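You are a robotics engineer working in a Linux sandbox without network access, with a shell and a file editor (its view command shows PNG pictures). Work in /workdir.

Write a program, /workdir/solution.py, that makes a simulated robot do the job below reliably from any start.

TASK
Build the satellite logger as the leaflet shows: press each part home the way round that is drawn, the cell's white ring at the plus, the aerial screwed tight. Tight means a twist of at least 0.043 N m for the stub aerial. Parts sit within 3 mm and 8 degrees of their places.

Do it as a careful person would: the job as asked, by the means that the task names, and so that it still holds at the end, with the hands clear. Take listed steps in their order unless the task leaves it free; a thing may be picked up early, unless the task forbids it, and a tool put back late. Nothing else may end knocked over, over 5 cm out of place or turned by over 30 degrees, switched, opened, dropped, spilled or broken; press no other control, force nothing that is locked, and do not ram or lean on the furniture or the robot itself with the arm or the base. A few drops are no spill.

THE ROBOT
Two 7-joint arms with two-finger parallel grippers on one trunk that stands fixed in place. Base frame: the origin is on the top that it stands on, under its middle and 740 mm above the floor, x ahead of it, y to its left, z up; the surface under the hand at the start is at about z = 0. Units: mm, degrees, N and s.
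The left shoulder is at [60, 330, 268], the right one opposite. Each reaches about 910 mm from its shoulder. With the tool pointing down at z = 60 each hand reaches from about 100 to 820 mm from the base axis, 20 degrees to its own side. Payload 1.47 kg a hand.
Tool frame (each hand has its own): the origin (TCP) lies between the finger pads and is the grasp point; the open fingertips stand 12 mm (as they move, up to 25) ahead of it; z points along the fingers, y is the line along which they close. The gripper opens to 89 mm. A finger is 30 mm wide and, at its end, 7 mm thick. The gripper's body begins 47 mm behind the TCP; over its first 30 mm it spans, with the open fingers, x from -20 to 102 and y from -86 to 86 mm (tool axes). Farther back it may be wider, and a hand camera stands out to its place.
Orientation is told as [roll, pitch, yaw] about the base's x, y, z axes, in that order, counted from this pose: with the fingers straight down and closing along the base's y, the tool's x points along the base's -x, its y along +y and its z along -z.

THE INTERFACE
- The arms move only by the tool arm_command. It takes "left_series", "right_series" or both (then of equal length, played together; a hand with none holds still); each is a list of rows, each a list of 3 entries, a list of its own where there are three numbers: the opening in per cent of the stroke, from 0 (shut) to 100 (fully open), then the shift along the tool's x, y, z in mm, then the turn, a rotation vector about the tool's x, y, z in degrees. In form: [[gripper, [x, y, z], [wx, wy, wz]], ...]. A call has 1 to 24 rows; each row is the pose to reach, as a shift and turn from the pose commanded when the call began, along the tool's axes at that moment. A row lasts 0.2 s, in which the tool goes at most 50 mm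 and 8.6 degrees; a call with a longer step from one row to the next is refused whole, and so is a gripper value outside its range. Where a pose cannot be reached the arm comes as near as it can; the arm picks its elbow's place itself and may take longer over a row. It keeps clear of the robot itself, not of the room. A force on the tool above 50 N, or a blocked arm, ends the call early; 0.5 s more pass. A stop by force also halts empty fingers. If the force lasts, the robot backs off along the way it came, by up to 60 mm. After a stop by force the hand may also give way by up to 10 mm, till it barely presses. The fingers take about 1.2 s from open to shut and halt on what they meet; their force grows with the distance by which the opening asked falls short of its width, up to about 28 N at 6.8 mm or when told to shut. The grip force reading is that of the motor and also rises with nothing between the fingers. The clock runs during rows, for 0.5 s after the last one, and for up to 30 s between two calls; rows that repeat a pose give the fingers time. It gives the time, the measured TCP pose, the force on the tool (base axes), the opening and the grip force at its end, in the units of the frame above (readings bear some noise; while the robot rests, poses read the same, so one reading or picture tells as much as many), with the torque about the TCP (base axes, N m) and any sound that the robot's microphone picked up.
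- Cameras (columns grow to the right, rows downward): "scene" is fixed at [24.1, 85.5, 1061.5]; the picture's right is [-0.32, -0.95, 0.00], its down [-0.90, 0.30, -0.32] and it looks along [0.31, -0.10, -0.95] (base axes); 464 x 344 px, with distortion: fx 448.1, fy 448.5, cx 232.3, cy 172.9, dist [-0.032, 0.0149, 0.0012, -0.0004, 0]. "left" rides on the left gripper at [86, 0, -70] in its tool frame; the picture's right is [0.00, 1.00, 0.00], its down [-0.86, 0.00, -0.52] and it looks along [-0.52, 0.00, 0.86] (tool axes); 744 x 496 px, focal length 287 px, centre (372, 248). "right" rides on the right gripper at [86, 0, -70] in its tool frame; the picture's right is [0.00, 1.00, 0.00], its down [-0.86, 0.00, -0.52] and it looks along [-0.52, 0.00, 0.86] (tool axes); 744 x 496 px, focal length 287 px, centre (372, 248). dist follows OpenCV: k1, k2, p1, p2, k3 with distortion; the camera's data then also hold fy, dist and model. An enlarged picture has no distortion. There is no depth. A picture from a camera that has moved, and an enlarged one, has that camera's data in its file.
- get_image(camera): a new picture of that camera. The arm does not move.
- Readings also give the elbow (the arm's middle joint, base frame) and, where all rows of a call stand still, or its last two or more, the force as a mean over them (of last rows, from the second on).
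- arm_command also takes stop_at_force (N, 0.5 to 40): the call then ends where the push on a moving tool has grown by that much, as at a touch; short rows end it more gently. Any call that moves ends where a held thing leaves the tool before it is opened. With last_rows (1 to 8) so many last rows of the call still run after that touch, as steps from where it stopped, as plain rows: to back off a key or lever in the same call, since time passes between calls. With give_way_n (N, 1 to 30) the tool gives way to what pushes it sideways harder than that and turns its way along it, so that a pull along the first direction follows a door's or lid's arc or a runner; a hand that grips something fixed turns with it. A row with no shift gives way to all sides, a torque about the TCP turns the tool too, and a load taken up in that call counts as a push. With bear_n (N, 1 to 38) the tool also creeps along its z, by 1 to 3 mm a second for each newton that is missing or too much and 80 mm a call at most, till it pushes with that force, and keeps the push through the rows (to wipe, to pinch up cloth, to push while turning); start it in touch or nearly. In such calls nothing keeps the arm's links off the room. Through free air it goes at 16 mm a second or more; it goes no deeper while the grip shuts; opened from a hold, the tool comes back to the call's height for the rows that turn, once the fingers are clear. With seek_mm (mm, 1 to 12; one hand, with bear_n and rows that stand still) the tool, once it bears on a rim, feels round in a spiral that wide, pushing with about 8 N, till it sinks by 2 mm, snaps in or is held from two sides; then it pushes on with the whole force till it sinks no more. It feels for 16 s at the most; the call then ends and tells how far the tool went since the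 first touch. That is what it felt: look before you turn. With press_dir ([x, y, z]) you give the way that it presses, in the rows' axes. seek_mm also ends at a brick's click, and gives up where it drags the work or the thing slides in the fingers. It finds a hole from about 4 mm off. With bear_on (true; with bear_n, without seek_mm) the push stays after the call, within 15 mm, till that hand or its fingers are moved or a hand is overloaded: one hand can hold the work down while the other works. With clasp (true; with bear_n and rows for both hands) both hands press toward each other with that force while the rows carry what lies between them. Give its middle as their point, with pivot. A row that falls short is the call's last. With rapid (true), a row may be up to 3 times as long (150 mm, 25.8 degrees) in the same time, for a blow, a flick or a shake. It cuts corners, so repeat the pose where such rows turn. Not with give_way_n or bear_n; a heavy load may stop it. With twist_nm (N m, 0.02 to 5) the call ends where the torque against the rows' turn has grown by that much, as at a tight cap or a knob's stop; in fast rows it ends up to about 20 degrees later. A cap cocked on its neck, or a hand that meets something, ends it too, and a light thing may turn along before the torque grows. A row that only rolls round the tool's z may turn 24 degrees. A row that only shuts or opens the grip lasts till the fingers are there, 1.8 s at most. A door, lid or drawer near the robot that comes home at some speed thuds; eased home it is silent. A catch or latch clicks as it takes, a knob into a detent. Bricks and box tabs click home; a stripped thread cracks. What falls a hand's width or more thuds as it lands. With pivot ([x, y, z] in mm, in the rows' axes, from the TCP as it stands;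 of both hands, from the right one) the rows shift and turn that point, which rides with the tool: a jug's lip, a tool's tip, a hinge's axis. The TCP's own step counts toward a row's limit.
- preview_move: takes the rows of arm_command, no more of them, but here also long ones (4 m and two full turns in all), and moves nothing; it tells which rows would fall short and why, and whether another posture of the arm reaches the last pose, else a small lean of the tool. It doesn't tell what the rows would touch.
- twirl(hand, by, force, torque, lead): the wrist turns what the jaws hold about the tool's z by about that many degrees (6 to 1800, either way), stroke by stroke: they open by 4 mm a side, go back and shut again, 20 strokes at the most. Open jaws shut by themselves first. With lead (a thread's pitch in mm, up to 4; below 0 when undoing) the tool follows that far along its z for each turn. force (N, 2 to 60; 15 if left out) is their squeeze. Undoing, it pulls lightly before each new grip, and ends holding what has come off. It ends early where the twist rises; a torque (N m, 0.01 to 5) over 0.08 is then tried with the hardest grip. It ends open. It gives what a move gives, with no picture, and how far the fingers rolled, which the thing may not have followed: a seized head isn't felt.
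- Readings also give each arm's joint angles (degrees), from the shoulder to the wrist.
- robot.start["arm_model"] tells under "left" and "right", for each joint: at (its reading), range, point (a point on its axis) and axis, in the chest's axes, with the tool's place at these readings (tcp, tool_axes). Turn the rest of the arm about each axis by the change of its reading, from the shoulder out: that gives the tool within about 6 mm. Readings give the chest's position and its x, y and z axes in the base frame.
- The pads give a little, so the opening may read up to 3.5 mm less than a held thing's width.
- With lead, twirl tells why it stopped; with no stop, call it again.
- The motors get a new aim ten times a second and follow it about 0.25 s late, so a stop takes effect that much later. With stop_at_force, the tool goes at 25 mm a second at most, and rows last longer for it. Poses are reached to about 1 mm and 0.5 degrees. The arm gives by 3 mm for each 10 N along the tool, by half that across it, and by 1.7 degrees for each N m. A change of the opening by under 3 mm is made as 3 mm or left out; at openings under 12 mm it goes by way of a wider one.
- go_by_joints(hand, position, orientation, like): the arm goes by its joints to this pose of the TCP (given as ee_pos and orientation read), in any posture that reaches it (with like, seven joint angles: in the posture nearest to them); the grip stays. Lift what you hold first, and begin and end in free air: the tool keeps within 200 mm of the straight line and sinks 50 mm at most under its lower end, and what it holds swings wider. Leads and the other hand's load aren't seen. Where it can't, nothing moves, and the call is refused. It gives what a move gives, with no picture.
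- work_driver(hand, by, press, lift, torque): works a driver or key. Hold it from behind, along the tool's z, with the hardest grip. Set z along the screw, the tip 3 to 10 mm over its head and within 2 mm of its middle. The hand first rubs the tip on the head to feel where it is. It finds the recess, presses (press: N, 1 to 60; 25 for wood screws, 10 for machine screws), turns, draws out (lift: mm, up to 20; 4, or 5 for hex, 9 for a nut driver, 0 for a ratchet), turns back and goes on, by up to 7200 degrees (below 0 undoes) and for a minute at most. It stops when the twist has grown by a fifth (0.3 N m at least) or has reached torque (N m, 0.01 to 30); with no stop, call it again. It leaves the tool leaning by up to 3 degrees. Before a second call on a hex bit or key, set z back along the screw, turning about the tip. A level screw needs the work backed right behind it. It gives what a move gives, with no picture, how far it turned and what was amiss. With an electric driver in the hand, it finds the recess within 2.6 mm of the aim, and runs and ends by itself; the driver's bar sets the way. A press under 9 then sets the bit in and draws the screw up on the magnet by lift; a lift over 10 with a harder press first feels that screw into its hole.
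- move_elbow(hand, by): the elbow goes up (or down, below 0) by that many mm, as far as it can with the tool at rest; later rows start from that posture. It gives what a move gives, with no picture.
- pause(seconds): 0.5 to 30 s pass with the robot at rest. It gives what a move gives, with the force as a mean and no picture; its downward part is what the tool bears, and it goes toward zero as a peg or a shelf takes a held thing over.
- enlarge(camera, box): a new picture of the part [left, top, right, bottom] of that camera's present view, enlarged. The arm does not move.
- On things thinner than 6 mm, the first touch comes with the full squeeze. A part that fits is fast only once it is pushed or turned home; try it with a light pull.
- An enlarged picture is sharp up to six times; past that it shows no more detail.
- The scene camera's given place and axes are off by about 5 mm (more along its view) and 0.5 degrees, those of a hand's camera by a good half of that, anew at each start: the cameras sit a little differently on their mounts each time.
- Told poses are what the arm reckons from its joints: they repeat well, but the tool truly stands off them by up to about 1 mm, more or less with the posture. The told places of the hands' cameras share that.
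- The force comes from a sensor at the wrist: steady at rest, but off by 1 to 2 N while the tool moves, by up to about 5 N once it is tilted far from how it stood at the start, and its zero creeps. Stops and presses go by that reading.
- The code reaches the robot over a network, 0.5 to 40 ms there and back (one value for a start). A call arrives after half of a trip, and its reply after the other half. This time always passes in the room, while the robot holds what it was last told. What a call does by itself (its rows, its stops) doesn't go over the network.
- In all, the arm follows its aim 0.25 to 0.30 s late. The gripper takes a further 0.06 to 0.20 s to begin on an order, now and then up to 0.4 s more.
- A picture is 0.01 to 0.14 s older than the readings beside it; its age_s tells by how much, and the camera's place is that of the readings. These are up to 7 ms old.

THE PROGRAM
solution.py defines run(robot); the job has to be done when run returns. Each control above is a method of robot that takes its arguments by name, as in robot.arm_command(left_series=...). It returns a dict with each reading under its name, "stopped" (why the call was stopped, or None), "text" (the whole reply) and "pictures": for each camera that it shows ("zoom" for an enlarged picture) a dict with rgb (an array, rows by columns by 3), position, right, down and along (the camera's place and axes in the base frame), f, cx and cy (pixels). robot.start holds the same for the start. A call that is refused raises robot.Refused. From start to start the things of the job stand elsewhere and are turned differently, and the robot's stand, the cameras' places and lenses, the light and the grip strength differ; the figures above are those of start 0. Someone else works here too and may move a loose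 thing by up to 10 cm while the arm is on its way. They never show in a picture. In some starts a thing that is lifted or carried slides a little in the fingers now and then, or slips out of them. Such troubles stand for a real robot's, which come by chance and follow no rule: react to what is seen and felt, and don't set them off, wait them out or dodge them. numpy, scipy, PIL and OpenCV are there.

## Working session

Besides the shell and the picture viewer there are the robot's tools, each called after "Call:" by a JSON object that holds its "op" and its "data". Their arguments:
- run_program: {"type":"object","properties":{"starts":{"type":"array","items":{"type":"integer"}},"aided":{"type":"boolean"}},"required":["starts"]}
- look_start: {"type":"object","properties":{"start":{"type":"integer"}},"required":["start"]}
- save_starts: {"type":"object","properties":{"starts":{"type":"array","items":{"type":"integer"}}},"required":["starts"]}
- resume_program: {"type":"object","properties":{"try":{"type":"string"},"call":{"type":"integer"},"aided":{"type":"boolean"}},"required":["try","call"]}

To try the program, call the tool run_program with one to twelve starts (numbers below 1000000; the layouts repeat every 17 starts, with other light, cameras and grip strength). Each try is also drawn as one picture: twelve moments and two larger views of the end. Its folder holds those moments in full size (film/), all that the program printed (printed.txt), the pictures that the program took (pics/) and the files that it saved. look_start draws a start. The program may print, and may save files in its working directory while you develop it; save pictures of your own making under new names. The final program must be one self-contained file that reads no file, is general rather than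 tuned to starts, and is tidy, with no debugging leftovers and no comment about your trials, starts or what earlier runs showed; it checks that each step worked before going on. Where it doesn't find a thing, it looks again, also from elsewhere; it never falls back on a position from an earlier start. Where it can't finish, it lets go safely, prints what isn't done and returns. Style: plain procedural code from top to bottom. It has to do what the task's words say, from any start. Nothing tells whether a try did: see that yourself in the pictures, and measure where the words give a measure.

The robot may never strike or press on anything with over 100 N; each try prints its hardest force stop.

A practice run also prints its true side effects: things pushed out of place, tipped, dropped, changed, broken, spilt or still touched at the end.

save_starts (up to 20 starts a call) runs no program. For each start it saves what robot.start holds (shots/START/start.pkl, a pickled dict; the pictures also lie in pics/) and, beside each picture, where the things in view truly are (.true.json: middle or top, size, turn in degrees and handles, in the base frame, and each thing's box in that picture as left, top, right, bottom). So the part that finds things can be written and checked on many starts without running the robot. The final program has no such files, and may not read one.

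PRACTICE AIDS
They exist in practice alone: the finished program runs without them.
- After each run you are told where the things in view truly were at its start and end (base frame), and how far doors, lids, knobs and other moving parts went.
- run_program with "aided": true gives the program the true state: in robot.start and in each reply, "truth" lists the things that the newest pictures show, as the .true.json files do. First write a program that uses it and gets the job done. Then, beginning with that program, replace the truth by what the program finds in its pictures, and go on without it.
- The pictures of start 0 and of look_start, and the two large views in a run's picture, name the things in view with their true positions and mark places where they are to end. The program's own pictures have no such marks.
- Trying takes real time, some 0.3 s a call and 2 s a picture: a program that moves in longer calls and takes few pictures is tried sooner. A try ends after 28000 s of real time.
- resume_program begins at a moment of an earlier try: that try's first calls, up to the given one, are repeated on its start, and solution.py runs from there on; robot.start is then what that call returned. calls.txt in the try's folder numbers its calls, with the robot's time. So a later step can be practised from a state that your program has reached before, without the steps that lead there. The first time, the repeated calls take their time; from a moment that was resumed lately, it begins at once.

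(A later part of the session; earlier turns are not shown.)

```bash
cd /workdir && cat dev/job.py dev/dbg.py dev/res.py dev/off.py tmp/mk.py
```

```text
# ---------------------------------------------------------------- handling a part

def pick_up(part, plan):
    """Take the part as planned; gives its pose in the hand."""
    hand = plan.hand
    open_to(hand, plan.opening)
    travel(hand, plan.start @ plan.grasp @ frame([0, 0, -22]))
    view = look(hand, apply(plan.start, part.middle), 0.5 * part.size + 22)
    P, share = refine(part, plan.start, [view], (2, 2, 1.5, 1, 0.6), (1.5, 1.5, 0.5, 1, 1, 2), blockers=[(CUP, plan.start)] * (part.name == "aerial"))
    log('pre', sb(plan.start, P), share)
    if share < 0.38:
        raise Trouble("it no longer lies where it was")
    W.failed.append(P @ plan.grasp)
    settle(hand, P @ plan.grasp @ frame([0, 0, -7]))
    move(hand, P @ plan.grasp, stride=3, stop_at_force=8)
    log('at', sb(P @ plan.grasp, tool(hand)), st(hand))
    if step_between(tool(hand), P @ plan.grasp)[2] > 2:
        raise Trouble("the fingers met something")
    open_to(hand, 0)
    log('shut', st(hand), plan.size)
    if not -3.5 < width(hand) - plan.size < 2:
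        open_to(hand, plan.opening)
        raise Trouble("the fingers did not close on it")
    held = np.linalg.inv(tool(hand)) @ P
    held[1, 3] -= apply(held, part.grip.middle)[1]
    if shift(hand, 25 * UP) or not holds(hand):
        raise Trouble("it did not come up")
    W.failed.pop()
    return held


def measure_held(hand, part, held, view):
    """The part's pose in the hand as the view shows it; it may have slid or swung between the fingers."""
    slender, T, results = part.name == "aerial", tool(hand), []
    freedom = (0.4, 0.5, 3, 0.5, 0.7, 0.5) if slender else (2, 0.5, 2, 1.5, 6, 1.5)
    for aside, down, swing_by in product((0,) if slender else (0, -3, 3), (0, 3, 6, -3), (0,) if slender else (0, -14, 14)):
        middle = frame(apply(held, part.middle))
        start = T @ frame([aside, 0, down]) @ middle @ frame(rotation=turn("y", swing_by)) @ np.linalg.inv(middle) @ held
        P, share = refine(part, start, [view], (2.5, 2, 1.5, 1, 0.6, 0.6), freedom, T[:3, :3])
        results.append((share - 0.015 * difference(part, P, T @ held), share, np.linalg.inv(T) @ P))
    _, share, measured = max(results, key=lambda result: result[0])
    log('held', sb(np.eye(4), measured @ np.linalg.inv(held)), share, 'plain', results[0][1], 'diff', difference(part, measured, held))
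    if not holds(hand) or share < 0.25:
        raise Trouble("it is not in the hand as it should be")
    return measured


def lower_to_touch(hand, depth):
    """Lower the hand in small steps until what it holds rests on something."""
    zero = force(hand)
    for _ in range(int(depth / 0.8)):
        if shift(hand, -0.8 * UP) or (force(hand) - zero)[2] > 1.2:
            return


def set_down(part, plan, held):
    hand = plan.hand
    travel(hand, shifted(plan.goal @ np.linalg.inv(held), 16 * UP))
    held = measure_held(hand, part, held, look(hand, apply(tool(hand) @ held, part.middle), 0.5 * part.size + 22))
    settle(hand, shifted(plan.goal @ np.linalg.inv(held), 2.5 * UP))
    lower_to_touch(hand, 7)
    log('down', sb(plan.goal, tool(hand) @ held), st(hand))
    W.last_seen = apply(tool(hand) @ held, part.middle)
    open_to(hand, plan.size + 8)
    move(hand, tool(hand) @ frame([0, 0, -25]))


def press(hand, aim, limit):
    """Push straight down over a point with up to limit newtons, giving way sideways; tells whether it snapped."""
    zero, asked = force(hand), tool(hand)[:3, 3]
    for _ in range(24):
        load = force(hand) - zero
        sideways = load[:2] / 6 if np.linalg.norm(load) > 1.5 else 0.6 * (aim[:2] - tool(hand)[:2, 3])
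        step = np.r_[sideways, -min(3.0, (limit - load[2]) / 2.4)]
        reply = command(hand, [np.r_[step @ tool(hand)[:3, :3], 0, 0, 0]])
        log('  press', np.round(tool(hand)[:3, 3] - aim, 1), np.round(force(hand) - zero, 1))
        snapped, asked = "snap" in reply["text"], asked + step
        if snapped or reply["stopped"] or (force(hand) - zero)[2] > limit - 2 or tool(hand)[2, 3] < aim[2] - 4:
            break
    if not reply["stopped"]:
        shift(hand, 0.85 * (tool(hand)[:3, 3] - asked), stride=6)
    log('  eased', np.round(tool(hand)[:3, 3] - aim, 1), np.round(force(hand) - zero, 1))
    return snapped


def gap_at_seat(hand, part, seat):
    """How far the part stands above its seat, as the hand's camera shows it; None if it is not in the seat."""
    goal = W.carrier @ seat
    view = look(hand, apply(goal, part.middle), 50)
    carrier = sight_carrier(view, [(part, goal), (part, shifted(goal, 5 * UP))])
    goal = goal if carrier is None else carrier @ seat
    P, share = max((refine(part, shifted(goal, lift * UP), [view], (2, 1.5, 1, 0.6, 0.6), (0.4, 0.4, 4, 2, 2, 2)) for lift in (0, 2.5, 5, 7.5)),
                   key=lambda result: result[1])
    log('gap', sb(goal, P), share)
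    return None if share < 0.3 else P[2, 3] - goal[2, 3]


def enter(part, plan, held, seat, entry):
    """Bring the part over its seat and push it in, at least so far that it stays there; tells whether it snapped."""
    hand, local = plan.hand, np.linalg.inv(W.carrier) @ plan.goal
    for attempt in range(4):
        travel(hand, shifted(W.carrier @ local @ np.linalg.inv(held), (entry + 9) * UP))
        view = look(hand, apply(W.carrier @ local, part.middle * (part.name != "aerial")) + 8 * UP, 50)
        held = measure_held(hand, part, held, view)
        carrier = sight_carrier(view, [(part, tool(hand) @ held)])
        if carrier is None:
            survey()
            continue
        home = carrier @ local @ np.linalg.inv(held)
        settle(hand, shifted(home, (entry + 2) * UP))
        if press(hand, home[:3, 3], 11 if part.name == "aerial" else 40):
            return True
        if tool(hand)[2, 3] - home[2, 3] > entry - 2.5 and (attempt or part.name == "aerial"):
            keep_still(hand, 3, bear_n=6 if part.name == "aerial" else 30, seek_mm=3)
            log('seek', tool(hand)[:3, 3] - home[:3, 3])
        gap = gap_at_seat(hand, part, seat)
        if gap is not None and gap < entry - 1.2 and tool(hand)[2, 3] - home[2, 3] < entry - 1.2:
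            return False
    raise Trouble("it would not go into its seat")


def screw_tight(hand):
    """Twirl the aerial down its thread, then turn on by degrees until the wrist feels well over the twist asked for."""
    for _ in range(5):
        stopped = call("twirl", hand=hand, by=720, force=15, torque=0.06, lead=0.7)["stopped"]
        W.opening[hand] = width(hand)
        log('twirl', st(hand), joints(hand))
        if stopped:
            zero, twists = np.array(W.readings[hand + "_wrist_torque"]), [0, 0]
            open_to(hand, 0)
            while len(twists) < 10 and np.mean(twists[-2:]) < 0.075:
                command(hand, [[0, 0, 0, 0, 0, np.radians(3)]])
                twists.append((zero - W.readings[hand + "_wrist_torque"]) @ tool(hand)[:3, 2])
            log('twists', np.array(twists))
            if np.mean(twists[-2:]) > 0.06:
                return
    raise Trouble("it would not get tight")


def press_from_above(hand, part, seat):
    """Push the part home with the tips of the shut fingers; tells whether it snapped."""
    goal = W.carrier @ seat
    T = frame([*goal[:2, 3], apply(goal, part.hull)[:, 2].max() + fingertip(0)], tool(hand)[:3, :3])
    move(hand, shifted(T, 22 * UP))
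    open_to(hand, 0)
    settle(hand, shifted(T, 9 * UP))
    snapped = press(hand, T[:3, 3], 45)
    shift(hand, 15 * UP)
    open_to(hand, 45)
    return snapped


def make_fast(part, plan, seat, snapped):
    """Let go of the part in its seat, and see that it is home."""
    hand = plan.hand
    if part.name == "aerial":
        screw_tight(hand)
    open_to(hand, plan.size + 6)
    shift(hand, 22 * UP)
    for _ in range(2 * (part.name != "aerial")):
        snapped = snapped or press_from_above(hand, part, seat)
    gap = gap_at_seat(hand, part, seat)
    if not snapped and (gap is None or gap > 1.5):
        raise Trouble("it does not sit home")


def let_go(hand):
    """Get the hand clear after a mishap; what it still holds is laid on a bare place."""
    if holds(hand):
        shift(hand, 25 * UP)
        for place, yaw in product(free_places(tool(hand)[:3, 3]), (0, 45, -45, 90, -90)):
            T = frame(place + 75 * UP, turn("z", yaw) @ tool(hand)[:3, :3])
            if strain(hand, T) + hand_cost(shifted(T, -40 * UP), width(hand) + 8) < 4:
                travel(hand, T)
                shift(hand, -65 * UP, stride=3, stop_at_force=6)
                break
    W.last_seen = tool(hand)[:3, 3] if W.opening[hand] == 0 else W.last_seen
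    open_to(hand, max(W.opening[hand], width(hand) + 8))
    move(hand, tool(hand) @ frame([0, 0, -25]))


def mount(part, seat, entry):
    """Find a part, turn it upright if need be, and make it fast in its seat."""
    W.last_seen, W.failed, W.looks, W.barred = None, [], [], {hand: [] for hand in HANDS}
    for _ in range(12):
        try:
            P = find(part, W.last_seen)
            W.last_seen = apply(P, part.middle)
            plan = choose_plan(part, P, W.carrier @ seat)
            log('plan', part.name, plan.hand, 'direct' if plan.direct else 'staged', plan.cost, 'to tilt', angle_between(plan.goal[2, :3], seat[2, :3]), plan.goal[:3, 3])
            held = pick_up(part, plan)
            if plan.direct:
                make_fast(part, plan, seat, enter(part, plan, held, seat, entry))
                W.seated.append((part, seat))
                map_fixed_things()
                return
            set_down(part, plan, held)
        except (Trouble, W.robot.Refused) as trouble:
            print(f"{part.name}: {trouble}; trying again")
            log('trouble', st(W.active))
            let_go(W.active)
    raise Lost("all attempts failed")


def get_ready(robot):
    W.robot, W.readings, W.active = robot, dict(robot.start), "left"
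    W.opening, W.correction = {hand: 88.8 for hand in HANDS}, {hand: np.eye(4) for hand in HANDS}
    W.carrier, W.seated, W.calibrated, W.surveys, W.barred = None, [], [], 0, {hand: [] for hand in HANDS}
    W.mat = find_mat()
    W.leaflet, W.loose = W.mat @ frame([160, 0, 0]), np.zeros(CELLS, np.float32)
    map_fixed_things()
    W.parked = {hand: limbs(hand, posture(hand, parking_pose(hand))) for hand in HANDS}
    park("right")
    survey()


def run(robot):
    try:
        get_ready(robot)
        for name, seat, entry in STEPS[len(W.seated):]:
            mount(PARTS[name], seat, entry)
            log('DONE', name)
    except (Lost, Trouble, robot.Refused) as reason:
        print(f"Stopped: {reason}. Not done:", ", ".join(name for name, _, _ in STEPS[len(W.seated):]))
    finally:
        dump()
    park(W.active)
import pickle, time
np.set_printoptions(suppress=True, precision=2, linewidth=200)
NCALL = [0]
PICS = []
def log(*a):
    print('[%d %.0f]' % (NCALL[0], W.readings.get('t', 0)), *[np.round(x, 2) if isinstance(x, (float, np.floating)) else x for x in a], flush=True)
def st(h): return 'p %s f %s tq %s w %.1f' % (np.round(tool(h)[:3, 3], 1), np.round(force(h), 1), W.readings[h + '_wrist_torque'], width(h))
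def sb(A, B): return np.round(step_between(A, B) * [1, 1, 1, 57.3, 57.3, 57.3], 1)
def extra(r): return ' | '.join(l for l in r['text'].split('\n') if not l.startswith(('left_', 'right_', 'chest', 't:', 'stops so far', 'left joints', 'right joints')))
_call = call
TRUTH = {}
def call(name, **a):
    try: r = _call(name, **a)
    except W.robot.Refused as e:
        log('   REFUSED', name, str(e)[:400], {k: np.round(v, 0) for k, v in a.items() if k in ('position', 'like')}, joints(a.get('hand', W.active)))
        raise
    NCALL[0] += 1
    e = extra(r) if 'pictures' not in r or not r['pictures'] else ''
    if e or r.get('stopped'): log('   !', name, str(r.get('stopped'))[:110], e[:200] if not r.get('stopped') else '')
    for t in r.get('truth') or []: TRUTH[t['name'] + (str(int(t['centre'][0] > 340)) if 'terminal' in t['name'] else '')] = t
    return r
_take = take_picture
def take_picture(hand, point=None, radius=None):
    p = _take(hand, point, radius)
    PICS.append(dict({k: v for k, v in p.items() if k not in ('fingers', 'rgb')}, tool=tool(hand), width=width(hand), call=NCALL[0], point=point,
                     jpg=cv2.imencode('.png', p['rgb'])[1]))
    return p
def dump():
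    state = {k: v for k, v in vars(W).items() if k in ('mat', 'carrier', 'leaflet', 'correction', 'gain', 'active', 'opening')}
    state['seated'] = [(p.name, s) for p, s in W.seated]
    state['loose'] = getattr(W, 'loose', np.zeros(1)).astype(np.uint8)
    pickle.dump((state, PICS), open('dump.pkl', 'wb'))

def restore_state(robot):
    W.robot, W.readings = robot, dict(robot.start)
    vars(W).update(STATE); W.loose = np.zeros(CELLS, np.float32); W.failed, W.looks, W.taken = [], [], []
    W.seated = [(PARTS[n], s) for n, s, _ in STEPS[:DONE]]
    W.calibrated, W.surveys = list(HANDS), 0
    W.opening = {h: width(h) for h in HANDS}
    W.active = min(HANDS, key=lambda h: -np.linalg.norm(tool(h)[:3, 3] - parking_pose(h)[:3, 3]))
    map_fixed_things()
    W.barred = {h: [] for h in HANDS}; W.parked = {h: limbs(h, posture(h, parking_pose(h))) for h in HANDS}

def get_ready(robot):
    restore_state(robot)
    survey()
import sys; sys.path.insert(0,'/workdir/dev')
import numpy as np, cv2
import pickle, time
from scipy.spatial import ConvexHull
from sheet import sheet, rect, gam
np.set_printoptions(suppress=True, precision=2, linewidth=170)
def load(*names):
    for n in names: exec(open(f'/workdir/dev/{n}.py').read(), globals())
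def cam(view): return dict(position=view.pose[:3,3], right=view.pose[:3,0], down=view.pose[:3,1], along=view.pose[:3,2], f=view.f, cx=view.centre[0], cy=view.centre[1], rgb=view.rgb)
def overlay(model,T,view,reach=0.5,crop=None,g=0.7,blockers=()):
    im=gam(view.rgb,g).copy(); f=edge_offsets(model,T,view,reach,list(blockers))
    s=1
    if crop:
        c,d=project(view,T[:3,3]+T[:3,:3]@model.hull.mean(0)); r=crop*view.f/d; s=200/r
        M=np.array([[s,0,200-s*c[0]],[0,s,200-s*c[1]]]); im=cv2.warpAffine(im,M,(400,400),flags=cv2.INTER_CUBIC)
    if f:
        px=project(view,f.points)[0]
        if crop: px=px*s+M[:,2]
        for p,o,w in zip(px,f.offsets,f.weights):
            cv2.circle(im,(int(p[0]*16),int(p[1]*16)),16,(0,255,0) if w>0.4 and abs(o)<0.2 else (255,0,0),-1,cv2.LINE_AA,4)
    return im
def fit_dims(solids, obs, spacing, reach, free, stiff=0.5, drift=0.4, blockers=()):
    """obs: list of [T, views, drift]; free: dict solid index -> string of which among 'xywdlh' may change"""
    model=build(solids,spacing); P=6*len(solids); H=np.eye(P)/stiff**2; g=np.zeros(P)
    mask=np.array([c in free.get(i,'') for i in range(len(solids)) for c in 'xywdlh'])
    res=[]
    for ob in obs:
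        T,views=ob[0],ob[1]; n=6+3*len(views); rows=[];o=[];w=[]
        if len(ob)<3: ob.append(np.zeros((len(views),3)))
        for k,v in enumerate(views):
            f=edge_offsets(model,shifted(T,ob[2][k]),v,reach,list(blockers))
            if not f: continue
            B=np.zeros((len(f.offsets),n+P)); B[:,:3]=f.normals; B[:,3:6]=np.cross(f.points-T[:3,3],f.normals); B[:,6+3*k:9+3*k]=f.normals
            nl=f.normals@T[:3,:3]
            for r,(e,m) in enumerate(zip(f.edges,nl)):
                i=int(e[12])//2; s=solids[i]; a=(e[:3]-s.middle)/s.half
                B[r,n+6*i:n+6*i+6]=[m[0],m[1],m[0]*a[0]/2,m[1]*a[1]/2,m[2]*(1-a[2])/2,m[2]*(1+a[2])/2]
                if s.half[2]<0.3: B[r,n+6*i+4:n+6*i+6]=[0,m[2]]
                if s.sides>4: B[r,n+6*i+2]+=B[r,n+6*i+3]; B[r,n+6*i+3]=0
            rows.append(B);o.append(f.offsets);w.append(f.weights)
        if not rows: continue
        B=np.vstack(rows); B[:,n:]*=mask; o=np.concatenate(o); w=np.concatenate(w)/(1+(o/(0.45*reach))**2)**2/0.3**2
        A=(B.T*w)@B; b=(B.T*w)@o
        A[:n,:n]+=np.diag(np.r_[[1e-3]*6,[1/drift**2 if len(views)>1 else 1e6]*(n-6)]); b[6:n]-=ob[2].ravel()/drift**2
        Ai=np.linalg.inv(A[:n,:n]); H+=A[n:,n:]-A[n:,:n]@Ai@A[:n,n:]; g+=b[n:]-A[n:,:n]@Ai@b[:n]
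        res.append((ob,Ai,A[:n,n:],b[:n]))
    d=np.linalg.solve(H,g)
    for ob,Ai,C,b in res:
        st=Ai@(b-C@d); ob[0]=moved(ob[0],st,np.eye(3)); ob[2]=ob[2]+st[6:].reshape(-1,3)
    for s,e in zip(solids,d.reshape(-1,6)):
        if s.half[2]<0.3: e[4]=e[5]
        if s.sides>4: e[3]=e[2]
        s.middle=s.middle+[e[0],e[1],(e[4]+e[5])/2]; s.half=s.half+[e[2]/2,e[3]/2,(e[5]-e[4])/2]
    return np.abs(d).max()
def show(solids,idx=None):
    for i,s in enumerate(solids):
        if idx is None or i in idx: print(i,s.colour,'rod' if s.sides>4 else 'box',np.round([s.middle[0],s.middle[1],2*s.half[0],2*s.half[1],s.middle[2]-s.half[2],s.middle[2]+s.half[2]],2))
def restore(run,start):
    state,pics=pickle.load(open(f'/workdir/runs/{run}_start{start}/dump.pkl','rb'))
    W.robot=SimpleNamespace(start=pickle.load(open(f'/workdir/shots/{start%17}/start.pkl','rb'))); W.readings=dict(W.robot.start)
    vars(W).update(state); W.loose=W.loose.astype(np.float32); W.seated=[]; W.failed=[]; W.looks=[]; W.taken=[]; map_fixed_things(); W.barred={h:[] for h in HANDS}; W.parked={h:limbs(h,posture(h,parking_pose(h))) for h in HANDS}
    for p in pics: p['rgb']=cv2.imdecode(p['jpg'],1); p['fingers']=(gripper(round(p['width'])),p['tool'])
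    return pics
def ALL(*more): load('kin','vis','models','world','mot','plan','eye',*more)
def heat(area=None):
    area=area or np.s_[230:830,int(W.mat[1,3]+950-620):int(W.mat[1,3]+950+560)]
    return cv2.applyColorMap((np.sqrt(np.maximum(W.loose,W.fixed*(W.fixed>8))[area]/170).clip(0,1)*255).astype(np.uint8)[::-1,::-1],cv2.COLORMAP_TURBO)[...,::-1]
import sys, pickle, numpy as np
args=sys.argv[1:]; state=''
if args and args[0].startswith('runs/'):
    name,_,done=args.pop(0).partition(':')
    st=pickle.load(open(f'/workdir/{name}/dump.pkl','rb'))[0]; st.pop('loose'); st.pop('seated',0); st.pop('parked',0)
    np.set_printoptions(precision=6,threshold=100000)
    state='\narray=np.array\nSTATE='+repr(st)+f'\nDONE={done or 0}\n'
names=['kin','vis','models','world','mot','plan','eye']+args
open('/workdir/solution.py','w').write(''.join(open(f'/workdir/dev/{n}.py').read() for n in names)+state)
```

```bash
cd /workdir && cat runs/026_start17/printed.txt | head -30; echo; cat runs/026_start18/printed.txt | cut -c1-220 | head -250
```

```text
Stopped: no clear way for the arm. Not done: terminal, terminal, cell, receiver, controller, radio, sensor, display, memory, charger, encoder, knob, aerial
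Traceback (most recent call last):
  File "solution.py", line 1565, in run
    park(W.active)
    ~~~~^^^^^^^^^^
  File "solution.py", line 832, in park
    travel(hand, parking_pose(hand))
    ~~~~~~^^^^^^^^^^^^^^^^^^^^^^^^^^
  File "solution.py", line 818, in travel
    raise Trouble("no clear way for the arm")
<run_path>.Trouble: no clear way for the arm

[2 5]    REFUSED go_by_joints it found no way there; nothing moved {'position': array([380., 250., 300.]), 'like': array([ 14., -29.,  -0., 132.,  -0.,  77.,  14.])} [ -47.6  -40.1    2.    92.4 -153.5  -64.6   21.9]
[46 77] survey [337.66  32.37  -0.  ] [308.53  31.88  31.5 ] [522.92 131.88   0.01]
[53 92] inspect terminal [474.88 -67.86  15.37] [474.42 -66.98  13.72] share 0.85 0.95 tilt 90.04
[53 92] plan terminal right staged 7.21 to tilt 0.0 [437.    38.99  15.5 ]
[57 104] pre [-0.1  0.1 -0.4  0.5 -0.1  0.2] 0.89
[61 108] at [ 0.   0.3  0.4  0.3  0.2 -0.3] p [458.5 -76.3  37. ] f [0.1 0.2 0.4] tq [-0.04, 0.06, 0.0] w 25.5
[62 109] shut p [458.5 -76.2  37. ] f [-0.1  0.4  0.6] tq [-0.06, 0.05, -0.04] w 17.1 16.9
[64 111]    REFUSED go_by_joints it found no way there; nothing moved {'position': array([449.,  19., 170.]), 'like': array([ 27.,  15.,   0., 113.,  46.,  63.,  61.])} [ 35.9  -2.1  -0.4 161.7   7.6 -30.   -3.4]
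[64 111]    REFUSED go_by_joints it found no way there; nothing moved {'position': array([490., -69., 114.]), 'like': array([ 31.,   7.,   0., 138.,  27.,  16.,  29.])} [ 35.9  -2.1  -0.4 161.7   7.6 -30.   -3.4]
[69 120] held [-1.3  0.7  2.2  0.3  0.8  0.2] 0.67 plain 0.67 diff 2.7
[79 128] down [ 0.5  0.5 -0.8  0.  -0.   0.1] p [450.3  16.3  38.1] f [-0.4 -0.5  2.1] tq [0.02, 0.06, 0.04] w 17.1
[89 137] inspect terminal [436.8  38.3  18.7] [438.31  36.51  19.24] share 0.94 0.82 tilt 0.42
[89 137] plan terminal left direct 0.87 to tilt 0.15 [373.68 143.78  41.46]
[95 153] pre [-0.   1.2  0.1 -0.   0.1 -0. ] 0.92
[100 158] at [ 0.6 -0.2  0.6 -0.  -0.1 -0.2] p [438.6  35.1  41.6] f [ 0.4 -0.1 -0.2] tq [0.02, 0.06, 0.01] w 21.6
[101 160] shut p [438.7  35.1  41.6] f [ 0.2  0.  -0.1] tq [0.01, 0.03, 0.01] w 13.2 12.8
[106 166] held [-0.5  0.6  0.7  0.8 -0.1 -0.5] 0.81 plain 0.74 diff 0.96
[106 166] carrier [ 1.1 -0.2  0.4 -0.  -0.  -0.1] 0.88
[112 171]   press [-0.6  0.7  5.9] [-0.4 -0.2  0.1]
[113 172]   press [ 0.2 -0.3  5. ] [-2.3  1.7  5.9]
[114 172]   press [ 0.3 -0.3  4.9] [-4.9  3.5 12.5]
[115 173]   press [0.5 0.  4.7] [-6.3  4.7 19. ]
[116 174]   press [0.4 0.5 4. ] [-5.3  4.3 21.8]
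[117 175]   press [0.4 0.5 4. ] [-6.   5.6 27.9]
[118 175]   press [0.4 0.4 4. ] [-7.2  5.9 34.3]
[119 176]   press [0.3 0.5 3.9] [-7.1  3.  36.9]
[120 177]   press [0.3 0.5 3.9] [-5.3  4.4 38. ]
[121 178]   press [0.2 0.5 3.7] [-4.3  3.9 39.1]
[122 179]   eased [-0.1  1.1  1.2] [ 2.9  0.4 -1.3]
[123 179] carrier [ 0.  -0.   0.2 -0.  -0.   0. ] 0.88
[123 179] gap [ 0.  -0.2  2.8 -0.2 -0.4 -0. ] 0.72
[133 188]   press [-0.7 -0.4  5.6] [-0.1 -0.1 -0.3]
[134 189]   press [-0.2  0.4  3. ] [-0.1 -0.3 -0.4]
[135 189]   press [ 0.3 -0.1  0.5] [-0.3  0.   1.7]
[136 190]   press [ 0.6 -0.2  0.3] [-1.2  3.2  7.6]
[137 191]   press [0.9 0.  0.2] [-3.   2.3 13.1]
[138 192]    ! arm_command None heard: snap
[138 192]   press [ 0.6  0.1 -0.8] [-3.8  4.3 18.8]
[139 193]   eased [ 0.2  0.1 -0.6] [0.4 2.  2.8]
[142 195] carrier [-0.   0.1  0.2 -0.  -0.  -0. ] 0.86
[142 195] gap [-0.  -0.   0.   0.   0.1 -0.2] 0.72
[142 195] DONE terminal
[144 205]    REFUSED go_by_joints it found no way there; nothing moved {'position': array([ 195., -225.,  148.]), 'like': array([ 76.,  24.,  -0.,  99.,  -0.,  57., -14.])} [ 28.5 -11.1   2.  146.3   1.4  45.4 -60.6]
[145 207]    REFUSED go_by_joints it found no way there; nothing moved {'position': array([ 195., -225.,  148.]), 'like': array([ 76.,  24.,  -0.,  99.,  -0.,  57., -14.])} [ 51.7   6.4   1.7 122.6   0.2  51.4 -36.9]
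[146 208]    REFUSED go_by_joints it found no way there; nothing moved {'position': array([ 195., -225.,  148.]), 'like': array([ 76.,  24.,  -0.,  99.,  -0.,  57., -14.])} [ 63.1  15.1   1.9 110.9  -0.4  54.3 -24.7]
terminal: stopped on the way; trying again
[146 208] trouble p [ 282.1 -144.8  151.6] f [ 0.1 -0.4 -0.5] tq [0.06, 0.03, -0.01] w 88.8
[156 226] inspect terminal [ 205.42 -293.33   14.3 ] [ 206.2  -294.21   13.96] share 0.78 0.88 tilt 89.42
[156 226] plan terminal left staged 9.02 to tilt 0.0 [ 423.   -133.99   15.5 ]
[160 238] pre [-0.1 -0.2  1.6  0.1 -0.1  0.5] 0.84
[166 243] at [ 0.8 -0.9 -2.5  0.3 -0.6 -0. ] p [ 227.2 -282.7   37.5] f [1.3 1.3 3.6] tq [0.23, -0.39, 0.07] w 26.1
terminal: the fingers met something; trying again
[166 243] trouble p [ 227.2 -282.7   37.5] f [1.3 1.3 3.6] tq [0.23, -0.39, 0.07] w 26.1
[177 258] inspect terminal [ 206.2  -294.21   13.96] [ 206.12 -293.15   14.67] share 0.84 0.86 tilt 90.45
[177 258] plan terminal right staged 10.82 to tilt 0.0 [436.     5.99  15.5 ]
[181 268] pre [ 0.2 -0.2  0.2 -0.4  0.1  0.1] 0.87
[185 272] at [ 0.3  0.1 -0.3 -0.  -0.1  0.2] p [ 220.6 -284.2   38.7] f [-0.1  0.   0.4] tq [0.02, -0.04, 0.01] w 26.4
[186 273] shut p [ 220.5 -284.2   38.7] f [-0.1 -0.1  0.4] tq [0.02, -0.05, 0.01] w 17.1 16.9
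[192 283] held [-1.  -0.4  2.7  0.1 -1.7  0. ] 0.95 plain 0.86 diff 3.55
[204 293] down [ 0.3 -0.7 -2.8  0.2  0.1 -0.1] p [436.  -19.3  35.6] f [-0.4 -0.3  1.6] tq [0.0, 0.04, 0.02] w 16.8
[215 304] inspect terminal [435.71   6.75  16.63] [435.93   5.23  19.6 ] share 0.91 0.83 tilt 0.48
[215 304] plan terminal right direct 0.83 to tilt 0.0 [373.64  96.55  41.3 ]
[219 314] pre [ 0.   0.   0.1 -0.3 -0.   0.2] 0.84
[225 319] at [-0.5  0.7  0.5 -0.4  0.2  0.3] p [435.5   4.6  42. ] f [ 0.1 -0.3  0. ] tq [0.04, 0.04, 0.0] w 21.6
[226 321] shut p [435.6   4.5  41.9] f [ 0.3 -0.1  0.3] tq [0.02, 0.05, 0.0] w 13.2 12.8
[231 327] held [-0.1 -0.9  1.1 -1.5  0.2  0.7] 0.76 plain 0.72 diff 1.46
[231 327] carrier [-1.7 -0.1  0.5 -0.  -0.1  0.1] 0.87
[237 333]   press [-0.7  0.9  5.8] [0.1 0.  0. ]
[238 333]   press [0.  0.5 5.2] [-1.3 -0.9  3.3]
[239 334]   press [0.1 0.5 5.1] [-3.6 -4.6 10.2]
[240 335]   press [0.1 0.4 5.1] [-4.1 -5.6 15. ]
[241 336]   press [0.1 0.3 5. ] [-4.7 -6.4 19.5]
[242 336]   press [0.  0.1 4.9] [-4.6 -5.9 23.1]
[243 337]   press [ 0.2 -0.6  3.6] [-4.9 -7.9 27. ]
[244 338]   press [ 0.1 -0.7  3.6] [-3.6 -5.7 28.5]
[245 339]   press [ 0.  -0.8  3.5] [-4.1 -6.3 33. ]
[246 339]   press [ 0.  -0.8  3.4] [-4.5 -7.1 37.6]
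[247 340]   press [-0.1 -0.9  3.3] [-3.2 -4.5 37.3]
[248 341]   press [-0.1 -1.   3.2] [-2.7 -3.9 38.2]
[249 342]    ! arm_command None heard: snap
[249 342]   eased [ 0.  -1.2 -2.8] [ 3.6  3.  -5.5]
[250 342] carrier [-0.2  0.3  0.6  0.  -0.1 -0. ] 0.84
[250 342] gap [ 0.1  0.1 -0.3  0.5  0.1 -0.6] 0.61
[257 350]   press [0.1 0.  5.3] [0.3 0.  0.2]
[258 351]   press [0.3 0.  2.1] [ 0.2  0.2 -0.1]
[259 351]   press [ 0.1 -0.1  0. ] [0.3 0.  0. ]
[260 352]   press [ 0.2  0.1 -0.8] [-1.4 -1.9  4.8]
[261 353]   press [ 0.3  0.1 -0.9] [-1.8 -2.4  8.5]
[262 354]   press [ 0.4  0.2 -0.9] [-4.  -5.5 14.6]
[263 354]   press [ 0.4  0.1 -1. ] [-4.9 -6.2 19.4]
[264 355]   press [ 0.2  0.  -1. ] [-4.1 -4.7 22.5]
[265 356]   press [ 0.1  0.  -1. ] [-3.6 -5.8 26.8]
[266 356]   press [ 0.1 -0.1 -1.1] [-4.5 -6.9 31.6]
[267 357]   press [ 0.1 -0.1 -1.1] [-5.2 -7.9 36.1]
[268 358]   press [-0.  -0.2 -1.1] [-4.7 -6.9 39.8]
[269 359]   press [-0.1 -0.3 -1.2] [-4.6 -6.6 42.7]
[270 360]   press [-0.2 -0.4 -1.1] [-2.7 -3.5 42.5]
[271 360]   press [-0.2 -0.4 -1.2] [-3.2 -4.1 44.3]
[272 362]   eased [ 0.1  0.1 -0.9] [-0.9 -0.1  7.6]
[282 371]   press [-0.8 -0.5  5.8] [ 0.3 -0.1  0. ]
[283 372]   press [0.5 0.2 3.5] [ 0.  -0.1 -0.1]
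[284 373]   press [-0.   0.4  0.3] [ 0.2 -0.2 -0.1]
[285 373]   press [-0.7 -0.3 -0.7] [-1.1 -1.6  3.6]
[286 374]   press [-0.5 -0.3 -0.8] [-4.1 -3.8  9.7]
[287 375]   press [-0.5 -0.3 -0.8] [-3.9 -5.3 14.4]
[288 376]   press [-0.6 -0.3 -0.9] [-4.6 -6.2 19.1]
[289 376]   press [-0.7 -0.4 -0.9] [-5.6 -6.8 23.5]
[290 377]   press [-0.8 -0.5 -0.9] [-4.9 -5.8 26.9]
[291 378]   press [-0.9 -0.5 -1. ] [-5.7 -6.8 31.5]
[292 379]   press [-1.  -0.5 -1. ] [-6.3 -7.4 36.2]
[293 379]   press [-1.1 -0.7 -1. ] [-5.  -5.4 38.3]
[294 380]   press [-1.1 -0.7 -1.1] [-4.4 -6.6 42.8]
[295 381]   press [-1.2 -0.7 -1.1] [-3.8 -5.6 43.8]
[296 382]   eased [-1.  -0.3 -0.8] [-0.4 -0.7  7.3]
[299 385] carrier [ 0.   0.1  0.6  0.  -0.1  0. ] 0.77
[299 385] gap [-0.1  0.  -0.1  0.2  0.1 -0. ] 0.81
[299 385] DONE terminal
[307 398] inspect cell [ 440.95 -207.46   16.21] [ 440.96 -207.28   16.48] share 0.78 0.87 tilt 89.56
[307 398] plan cell right direct 1.38 to tilt 0.0 [367.64  -9.52  43.5 ]
[311 409] pre [ 0.1  0.4  0.2 -0.  -0.  -0. ] 0.76
[313 411] at [ 0.4  0.5  0.4 -0.   0.1  0.1] p [ 442.  -206.4   37. ] f [0.2 0.1 0.3] tq [-0.01, 0.03, 0.01] w 27.3
[314 412] shut p [ 442.2 -206.4   37.2] f [0.5 0.1 0.5] tq [-0.02, 0.02, 0.01] w 18.0 18.4
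[319 417] held [-0.2 -0.1 -0.6  0.2  1.2  0.4] 0.75 plain 0.72 diff 1.3
[319 417] carrier [ 0.   0.1  0.3 -0.  -0.1 -0. ] 0.78
[325 423]   press [-0.6  0.4  9. ] [0.1 0.1 0. ]
[326 424]   press [ 0.  -0.1  6.5] [-0.3 -1.9  2.5]
[327 424]   press [ 0.2 -0.   5.5] [-1.1 -2.   5.4]
[328 425]   press [ 0.1 -0.2  3.6] [-0.8 -1.   6. ]
[329 426]    ! arm_command None heard: snap
[329 426]   press [ 0.1 -0.1  0.1] [-0.9 -1.3  5.3]
[330 427]   eased [ 0.1 -0.1 -0.1] [-0.1 -0.6  0.8]
[333 429] carrier [-0.1 -0.   0.4 -0.  -0.  -0. ] 0.72
[333 429] gap [-0.7  0.2 -0.1 -0.2  0.9  0.3] 0.84
[333 429] DONE cell
[341 446] inspect receiver [169.7  130.03  10.99] [168.54 130.75  10.33] share 0.63 0.23 tilt 1.34
[341 446] plan receiver right direct 0.76 to tilt 0.0 [331.89  62.67  42.1 ]
[346 461] pre [ 0.1 -0.2  0.1  1.1  0.1  0.1] 0.63
[352 466] at [ 0.2 -1.2 -0.8  0.2 -0.   0.4] p [169.2 131.7  31.1] f [0.2 0.  0.2] tq [0.01, 0.04, 0.0] w 37.2
[353 468] shut p [169.  131.4  31. ] f [0.3 0.2 0.3] tq [-0.02, 0.06, 0.01] w 27.9 28.0
[361 480] held [-0.3  0.5  1.2 -0.3  6.2  0.2] 0.65 plain 0.59 diff 3.64
[361 480] carrier [ 0.3 -0.5  0.2  0.  -0.1  0.1] 0.84
[367 486]   press [-1.8  0.3  6.2] [-2.6  0.3  2.5]
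[368 487]   press [-1.9  0.5  5.2] [-2.5 -0.8  5. ]
[369 487]   press [-1.8  0.4  4.5] [-3.9 -3.1 10. ]
[370 488]   press [-1.7  0.5  3.9] [-4.5 -4.  14.3]
[371 489]   press [-1.9  0.4  2.6] [-4.6 -4.3 17.3]
[372 490]   press [-1.9  0.4  2.3] [-4.2 -6.3 22.5]
[373 490]   press [-2.   0.5  1.9] [-4.3 -6.6 25.8]
[374 491]   press [-1.8  0.3  0.3] [-3.1 -5.  27.1]
[375 492]   press [-1.8  0.3  0.3] [-3.7 -6.4 32.1]
[376 492]   press [-1.8  0.1 -0.7] [-2.9 -5.7 34.3]
[377 493]    ! arm_command None heard: snap
[377 493]   press [-1.5 -0.  -2.4] [-2.4 -4.4 35.6]
[378 495]   eased [-1.2  0.2 -2.3] [-0.5 -0.9  7.1]
[381 497] carrier [-0.3  0.2  0.6  0.  -0.  -0. ] 0.83
[381 497] gap [-0.1 -0.4  0.2  4.8 -0.5 -0.1] 0.67
[381 497] DONE receiver
[390 518] inspect controller [326.46 395.43  14.35] [326.58 396.08  14.28] share 0.64 0.8 tilt 0.59
[390 518] plan controller left direct 1.2 to tilt 0.0 [333.57 114.62  42.1 ]
[394 528] pre [ 0.   0.1 -0.  -0.4 -0.3  0.3] 0.78
[400 533] at [-0.6  0.2 -1.  -0.  -0.1 -0. ] p [326.2 396.   38.8] f [-0.1  0.2 -0.2] tq [-0.03, -0.01, -0.01] w 30.0
[401 534] shut p [327.1 395.4  38.5] f [ 0.   0.1 -0.2] tq [-0.02, 0.02, -0.01] w 21.3 21.0
[407 543] held [-1.3  0.6 -0.  -1.4  0.   0.1] 0.62 plain 0.62 diff 1.9
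[407 543] carrier [ 1.7  0.4  0.1  0.1 -0.1 -0.1] 0.89
[413 549]   press [-0.2  0.1  6.4] [-1.   0.8  1.8]
[414 549]   press [-0.3  0.   5.3] [-1.7  1.1  5.2]
[415 550]   press [-0.2  0.   4.1] [-1.9  1.7  9.5]
[416 551]   press [ 0.  -0.1  3.1] [-3.4  2.9 14.3]
[417 552]    ! arm_command None heard: snap
[417 552]   press [-0.2  0.  -0.4] [-1.5  1.9 13.1]
[418 552]   eased [-0.2  0.  -0.4] [ 1.5 -1.   2. ]
[421 554] carrier [ 0.1  0.4  0.4 -0.  -0.1  0. ] 0.93
[421 554] gap [-0.1  0.1  0.2  0.5  0.2 -0.4] 0.8
[421 554] DONE controller
[429 570] inspect radio [381.09 292.39  15.98] [381.49 292.57  16.07] share 0.74 0.89 tilt 0.17
[429 570] plan radio left direct 0.36 to tilt 0.0 [316.07 -35.17  42.1 ]
[433 581] pre [ 0.4 -0.2  0.  -0.1 -0.2 -0.2] 0.9
[438 585] at [-0.3 -0.  -0.1  0.1 -0.1 -0. ] p [381.9 294.1  37.1] f [ 0.1  0.3 -0.4] tq [-0.05, 0.03, 0.0] w 40.8
[439 586] shut p [381.9 294.1  37.2] f [-0.2  0.3  0. ] tq [-0.06, 0.0, 0.0] w 32.1 32.0
[445 596] held [-3.1 -0.   1.2  0.6 -1.4  0.8] 0.86 plain 0.76 diff 4.21
[445 596] carrier [-0.5  0.1  0.4 -0.  -0.   0. ] 0.78
[451 602]   press [ 0.5 -0.1  5.4] [0.2 0.4 0.2]
[452 602]   press [ 0.4 -0.2  5. ] [0.  1.5 5.2]
[453 603]   press [ 0.5 -0.2  5. ] [-1.   3.2 10.3]
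[454 604]   press [ 0.6 -0.4  5. ] [-2.8  6.2 17.4]
[455 604]   press [ 0.8 -0.2  4.8] [-3.9  6.2 22.2]
[456 605]   press [ 0.7 -0.2  4.8] [-5.2  6.4 27.4]
[457 606]   press [ 0.7 -0.4  4.3] [-4.4  6.4 30.4]
[458 607]   press [ 0.6 -1.1  3. ] [-4.   3.7 31.3]
[459 608]   press [ 0.6 -1.6  1. ] [-2.4  2.5 33.7]
[460 608]   press [ 0.4 -2.1 -0.1] [-1.8  2.3 34.8]
[461 609]   press [ 0.3 -2.7 -2.1] [-3.1 -0.2 34.3]
[462 610]   press [ 0.1 -3.5 -4.4] [-1.8 -2.1 33.4]
[463 611]   eased [ 0.1 -3.8 -5.3] [ 0.5 -2.6  3.8]
[464 611] carrier [ 0.2  0.1  0.2  0.   0.  -0.1] 0.81
[464 611] gap [ 0.1 -0.1  4.6  0.9  4.1 -0.3] 0.5
[474 621]   press [-0.4  0.3  6.2] [0.3 0.  0.3]
[475 622]   press [-0.2  0.1  2.9] [ 0.2 -0.1  0.3]
[476 623]   press [-0.3  0.2 -0.3] [0.2 0.  0.4]
[477 623]   press [ 0.2  0.1 -3.1] [0.1 0.3 0.2]
[478 624]   press [-0.  -0.3 -6. ] [0.2 0.1 0.3]
[479 625]   eased [-0.  -0.3 -6. ] [0.5 0.  0.2]
[485 631]   press [ 0.7 -0.4  6.3] [-0.3 -0.2 -0.2]
[486 632]   press [-0.5  0.4  3.5] [-0.3 -0.4 -0.4]
[487 633]   press [-0.3  0.2  0.1] [-0.4 -0.1 -0.3]
[488 634]   press [ 0.3 -0.2 -3.1] [-0.3 -0.3 -0.1]
[489 634]   press [ 0.5 -0.4 -5.9] [-0.2 -0.2 -0.1]
[490 635]   eased [ 0.5 -0.3 -5.9] [-0.3 -0.3  0. ]
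[493 638] carrier [ 0.1  0.1  0.2  0.  -0.   0. ] 0.82
[493 638] gap [0.1 0.  7.5 0.1 0.2 0.1] 0.37
radio: it does not sit home; trying again
[493 638] trouble p [316.9 -35.5  81.2] f [0.  0.  0.1] tq [0.0, 0.01, -0.01] w 44.7
[503 648] inspect radio [381.49 292.57  16.07] [348.05 282.44  32.17] share 0.14 -0.67 tilt 97.15
[524 679] survey [337.42  32.48  -0.  ] [309.46  31.03  31.5 ] [522.64 111.98   0.01]
[531 698] inspect radio [334.68 206.25  17.22] [333.54 205.88  22.77] share 0.43 -0.11 tilt 69.36
[536 706]    REFUSED go_by_joints it found no way there; nothing moved {'position': array([210., 176., 148.]), 'like': array([ 73.,  16.,   0., 111.,   0.,  54., -47.])} [ 72.   37.3   1.8  77.7  -1.2  65.1 -45.9]
[537 708]    REFUSED go_by_joints it found no way there; nothing moved {'position': array([210., 176., 148.]), 'like': array([ 73.,  16.,   0., 111.,   0.,  54., -47.])} [ 74.1  26.7  -0.9  93.9   0.4  59.5 -46.8]
radio: stopped on the way; trying again
[537 708] trouble p [227.9 233.9 151.4] f [ 0.6 -0.1 -0.3] tq [0.02, 0.11, -0.01] w 88.8
[548 720] inspect radio [381.49 292.57  16.07] [346.81 282.4   30.71] share 0.08 -0.65 tilt 89.25
[570 752] survey [337.54  33.16  -0.  ] [309.46  31.03  31.5 ] [522.81 132.66   0.02]
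[577 770] inspect radio [ 318.37 -216.82   12.91] [ 320.56 -214.14   13.36] share 0.16 0.14 tilt 106.76
[584 778] inspect radio [ 251.44 -210.93   11.92] [ 254.76 -214.74    9.84] share 0.32 0.15 tilt 106.55
[605 806] survey [337.73  32.58  -0.01] [309.46  31.03  31.5 ] [523.02 132.03   0.02]
[612 825] inspect radio [204.73 197.22  13.5 ] [242.61 208.56  17.93] share 0.18 -0.02 tilt 110.96
[622 842] inspect radio [247.12 274.64  23.21] [246.24 274.72  18.82] share 0.32 0.36 tilt 103.23
[629 850] inspect radio [333.33 204.99  21.38] [333.82 204.14  14.52] share 0.44 -0.15 tilt 72.43
[651 880] survey [337.34  32.35  -0.01] [309.46  31.03  31.5 ] [522.56 111.84   0.03]
[658 898] inspect radio [247.26 276.3   23.03] [250.25 277.38  18.36] share 0.22 0.03 tilt 116.67
[667 913] inspect radio [256.61 343.93  16.83] [249.48 347.18  12.51] share 0.2 0.12 tilt 90.01
[675 924] inspect radio [331.21 206.33  20.38] [331.7  204.14  16.78] share 0.35 -0.04 tilt 85.29
[682 934] inspect radio [ 319.07 -213.53   15.57] [ 323.39 -211.2     9.58] share 0.13 0.2 tilt 112.25
Stopped: it is nowhere to be seen. Not done: radio, sensor, display, memory, charger, encoder, knob, aerial
```

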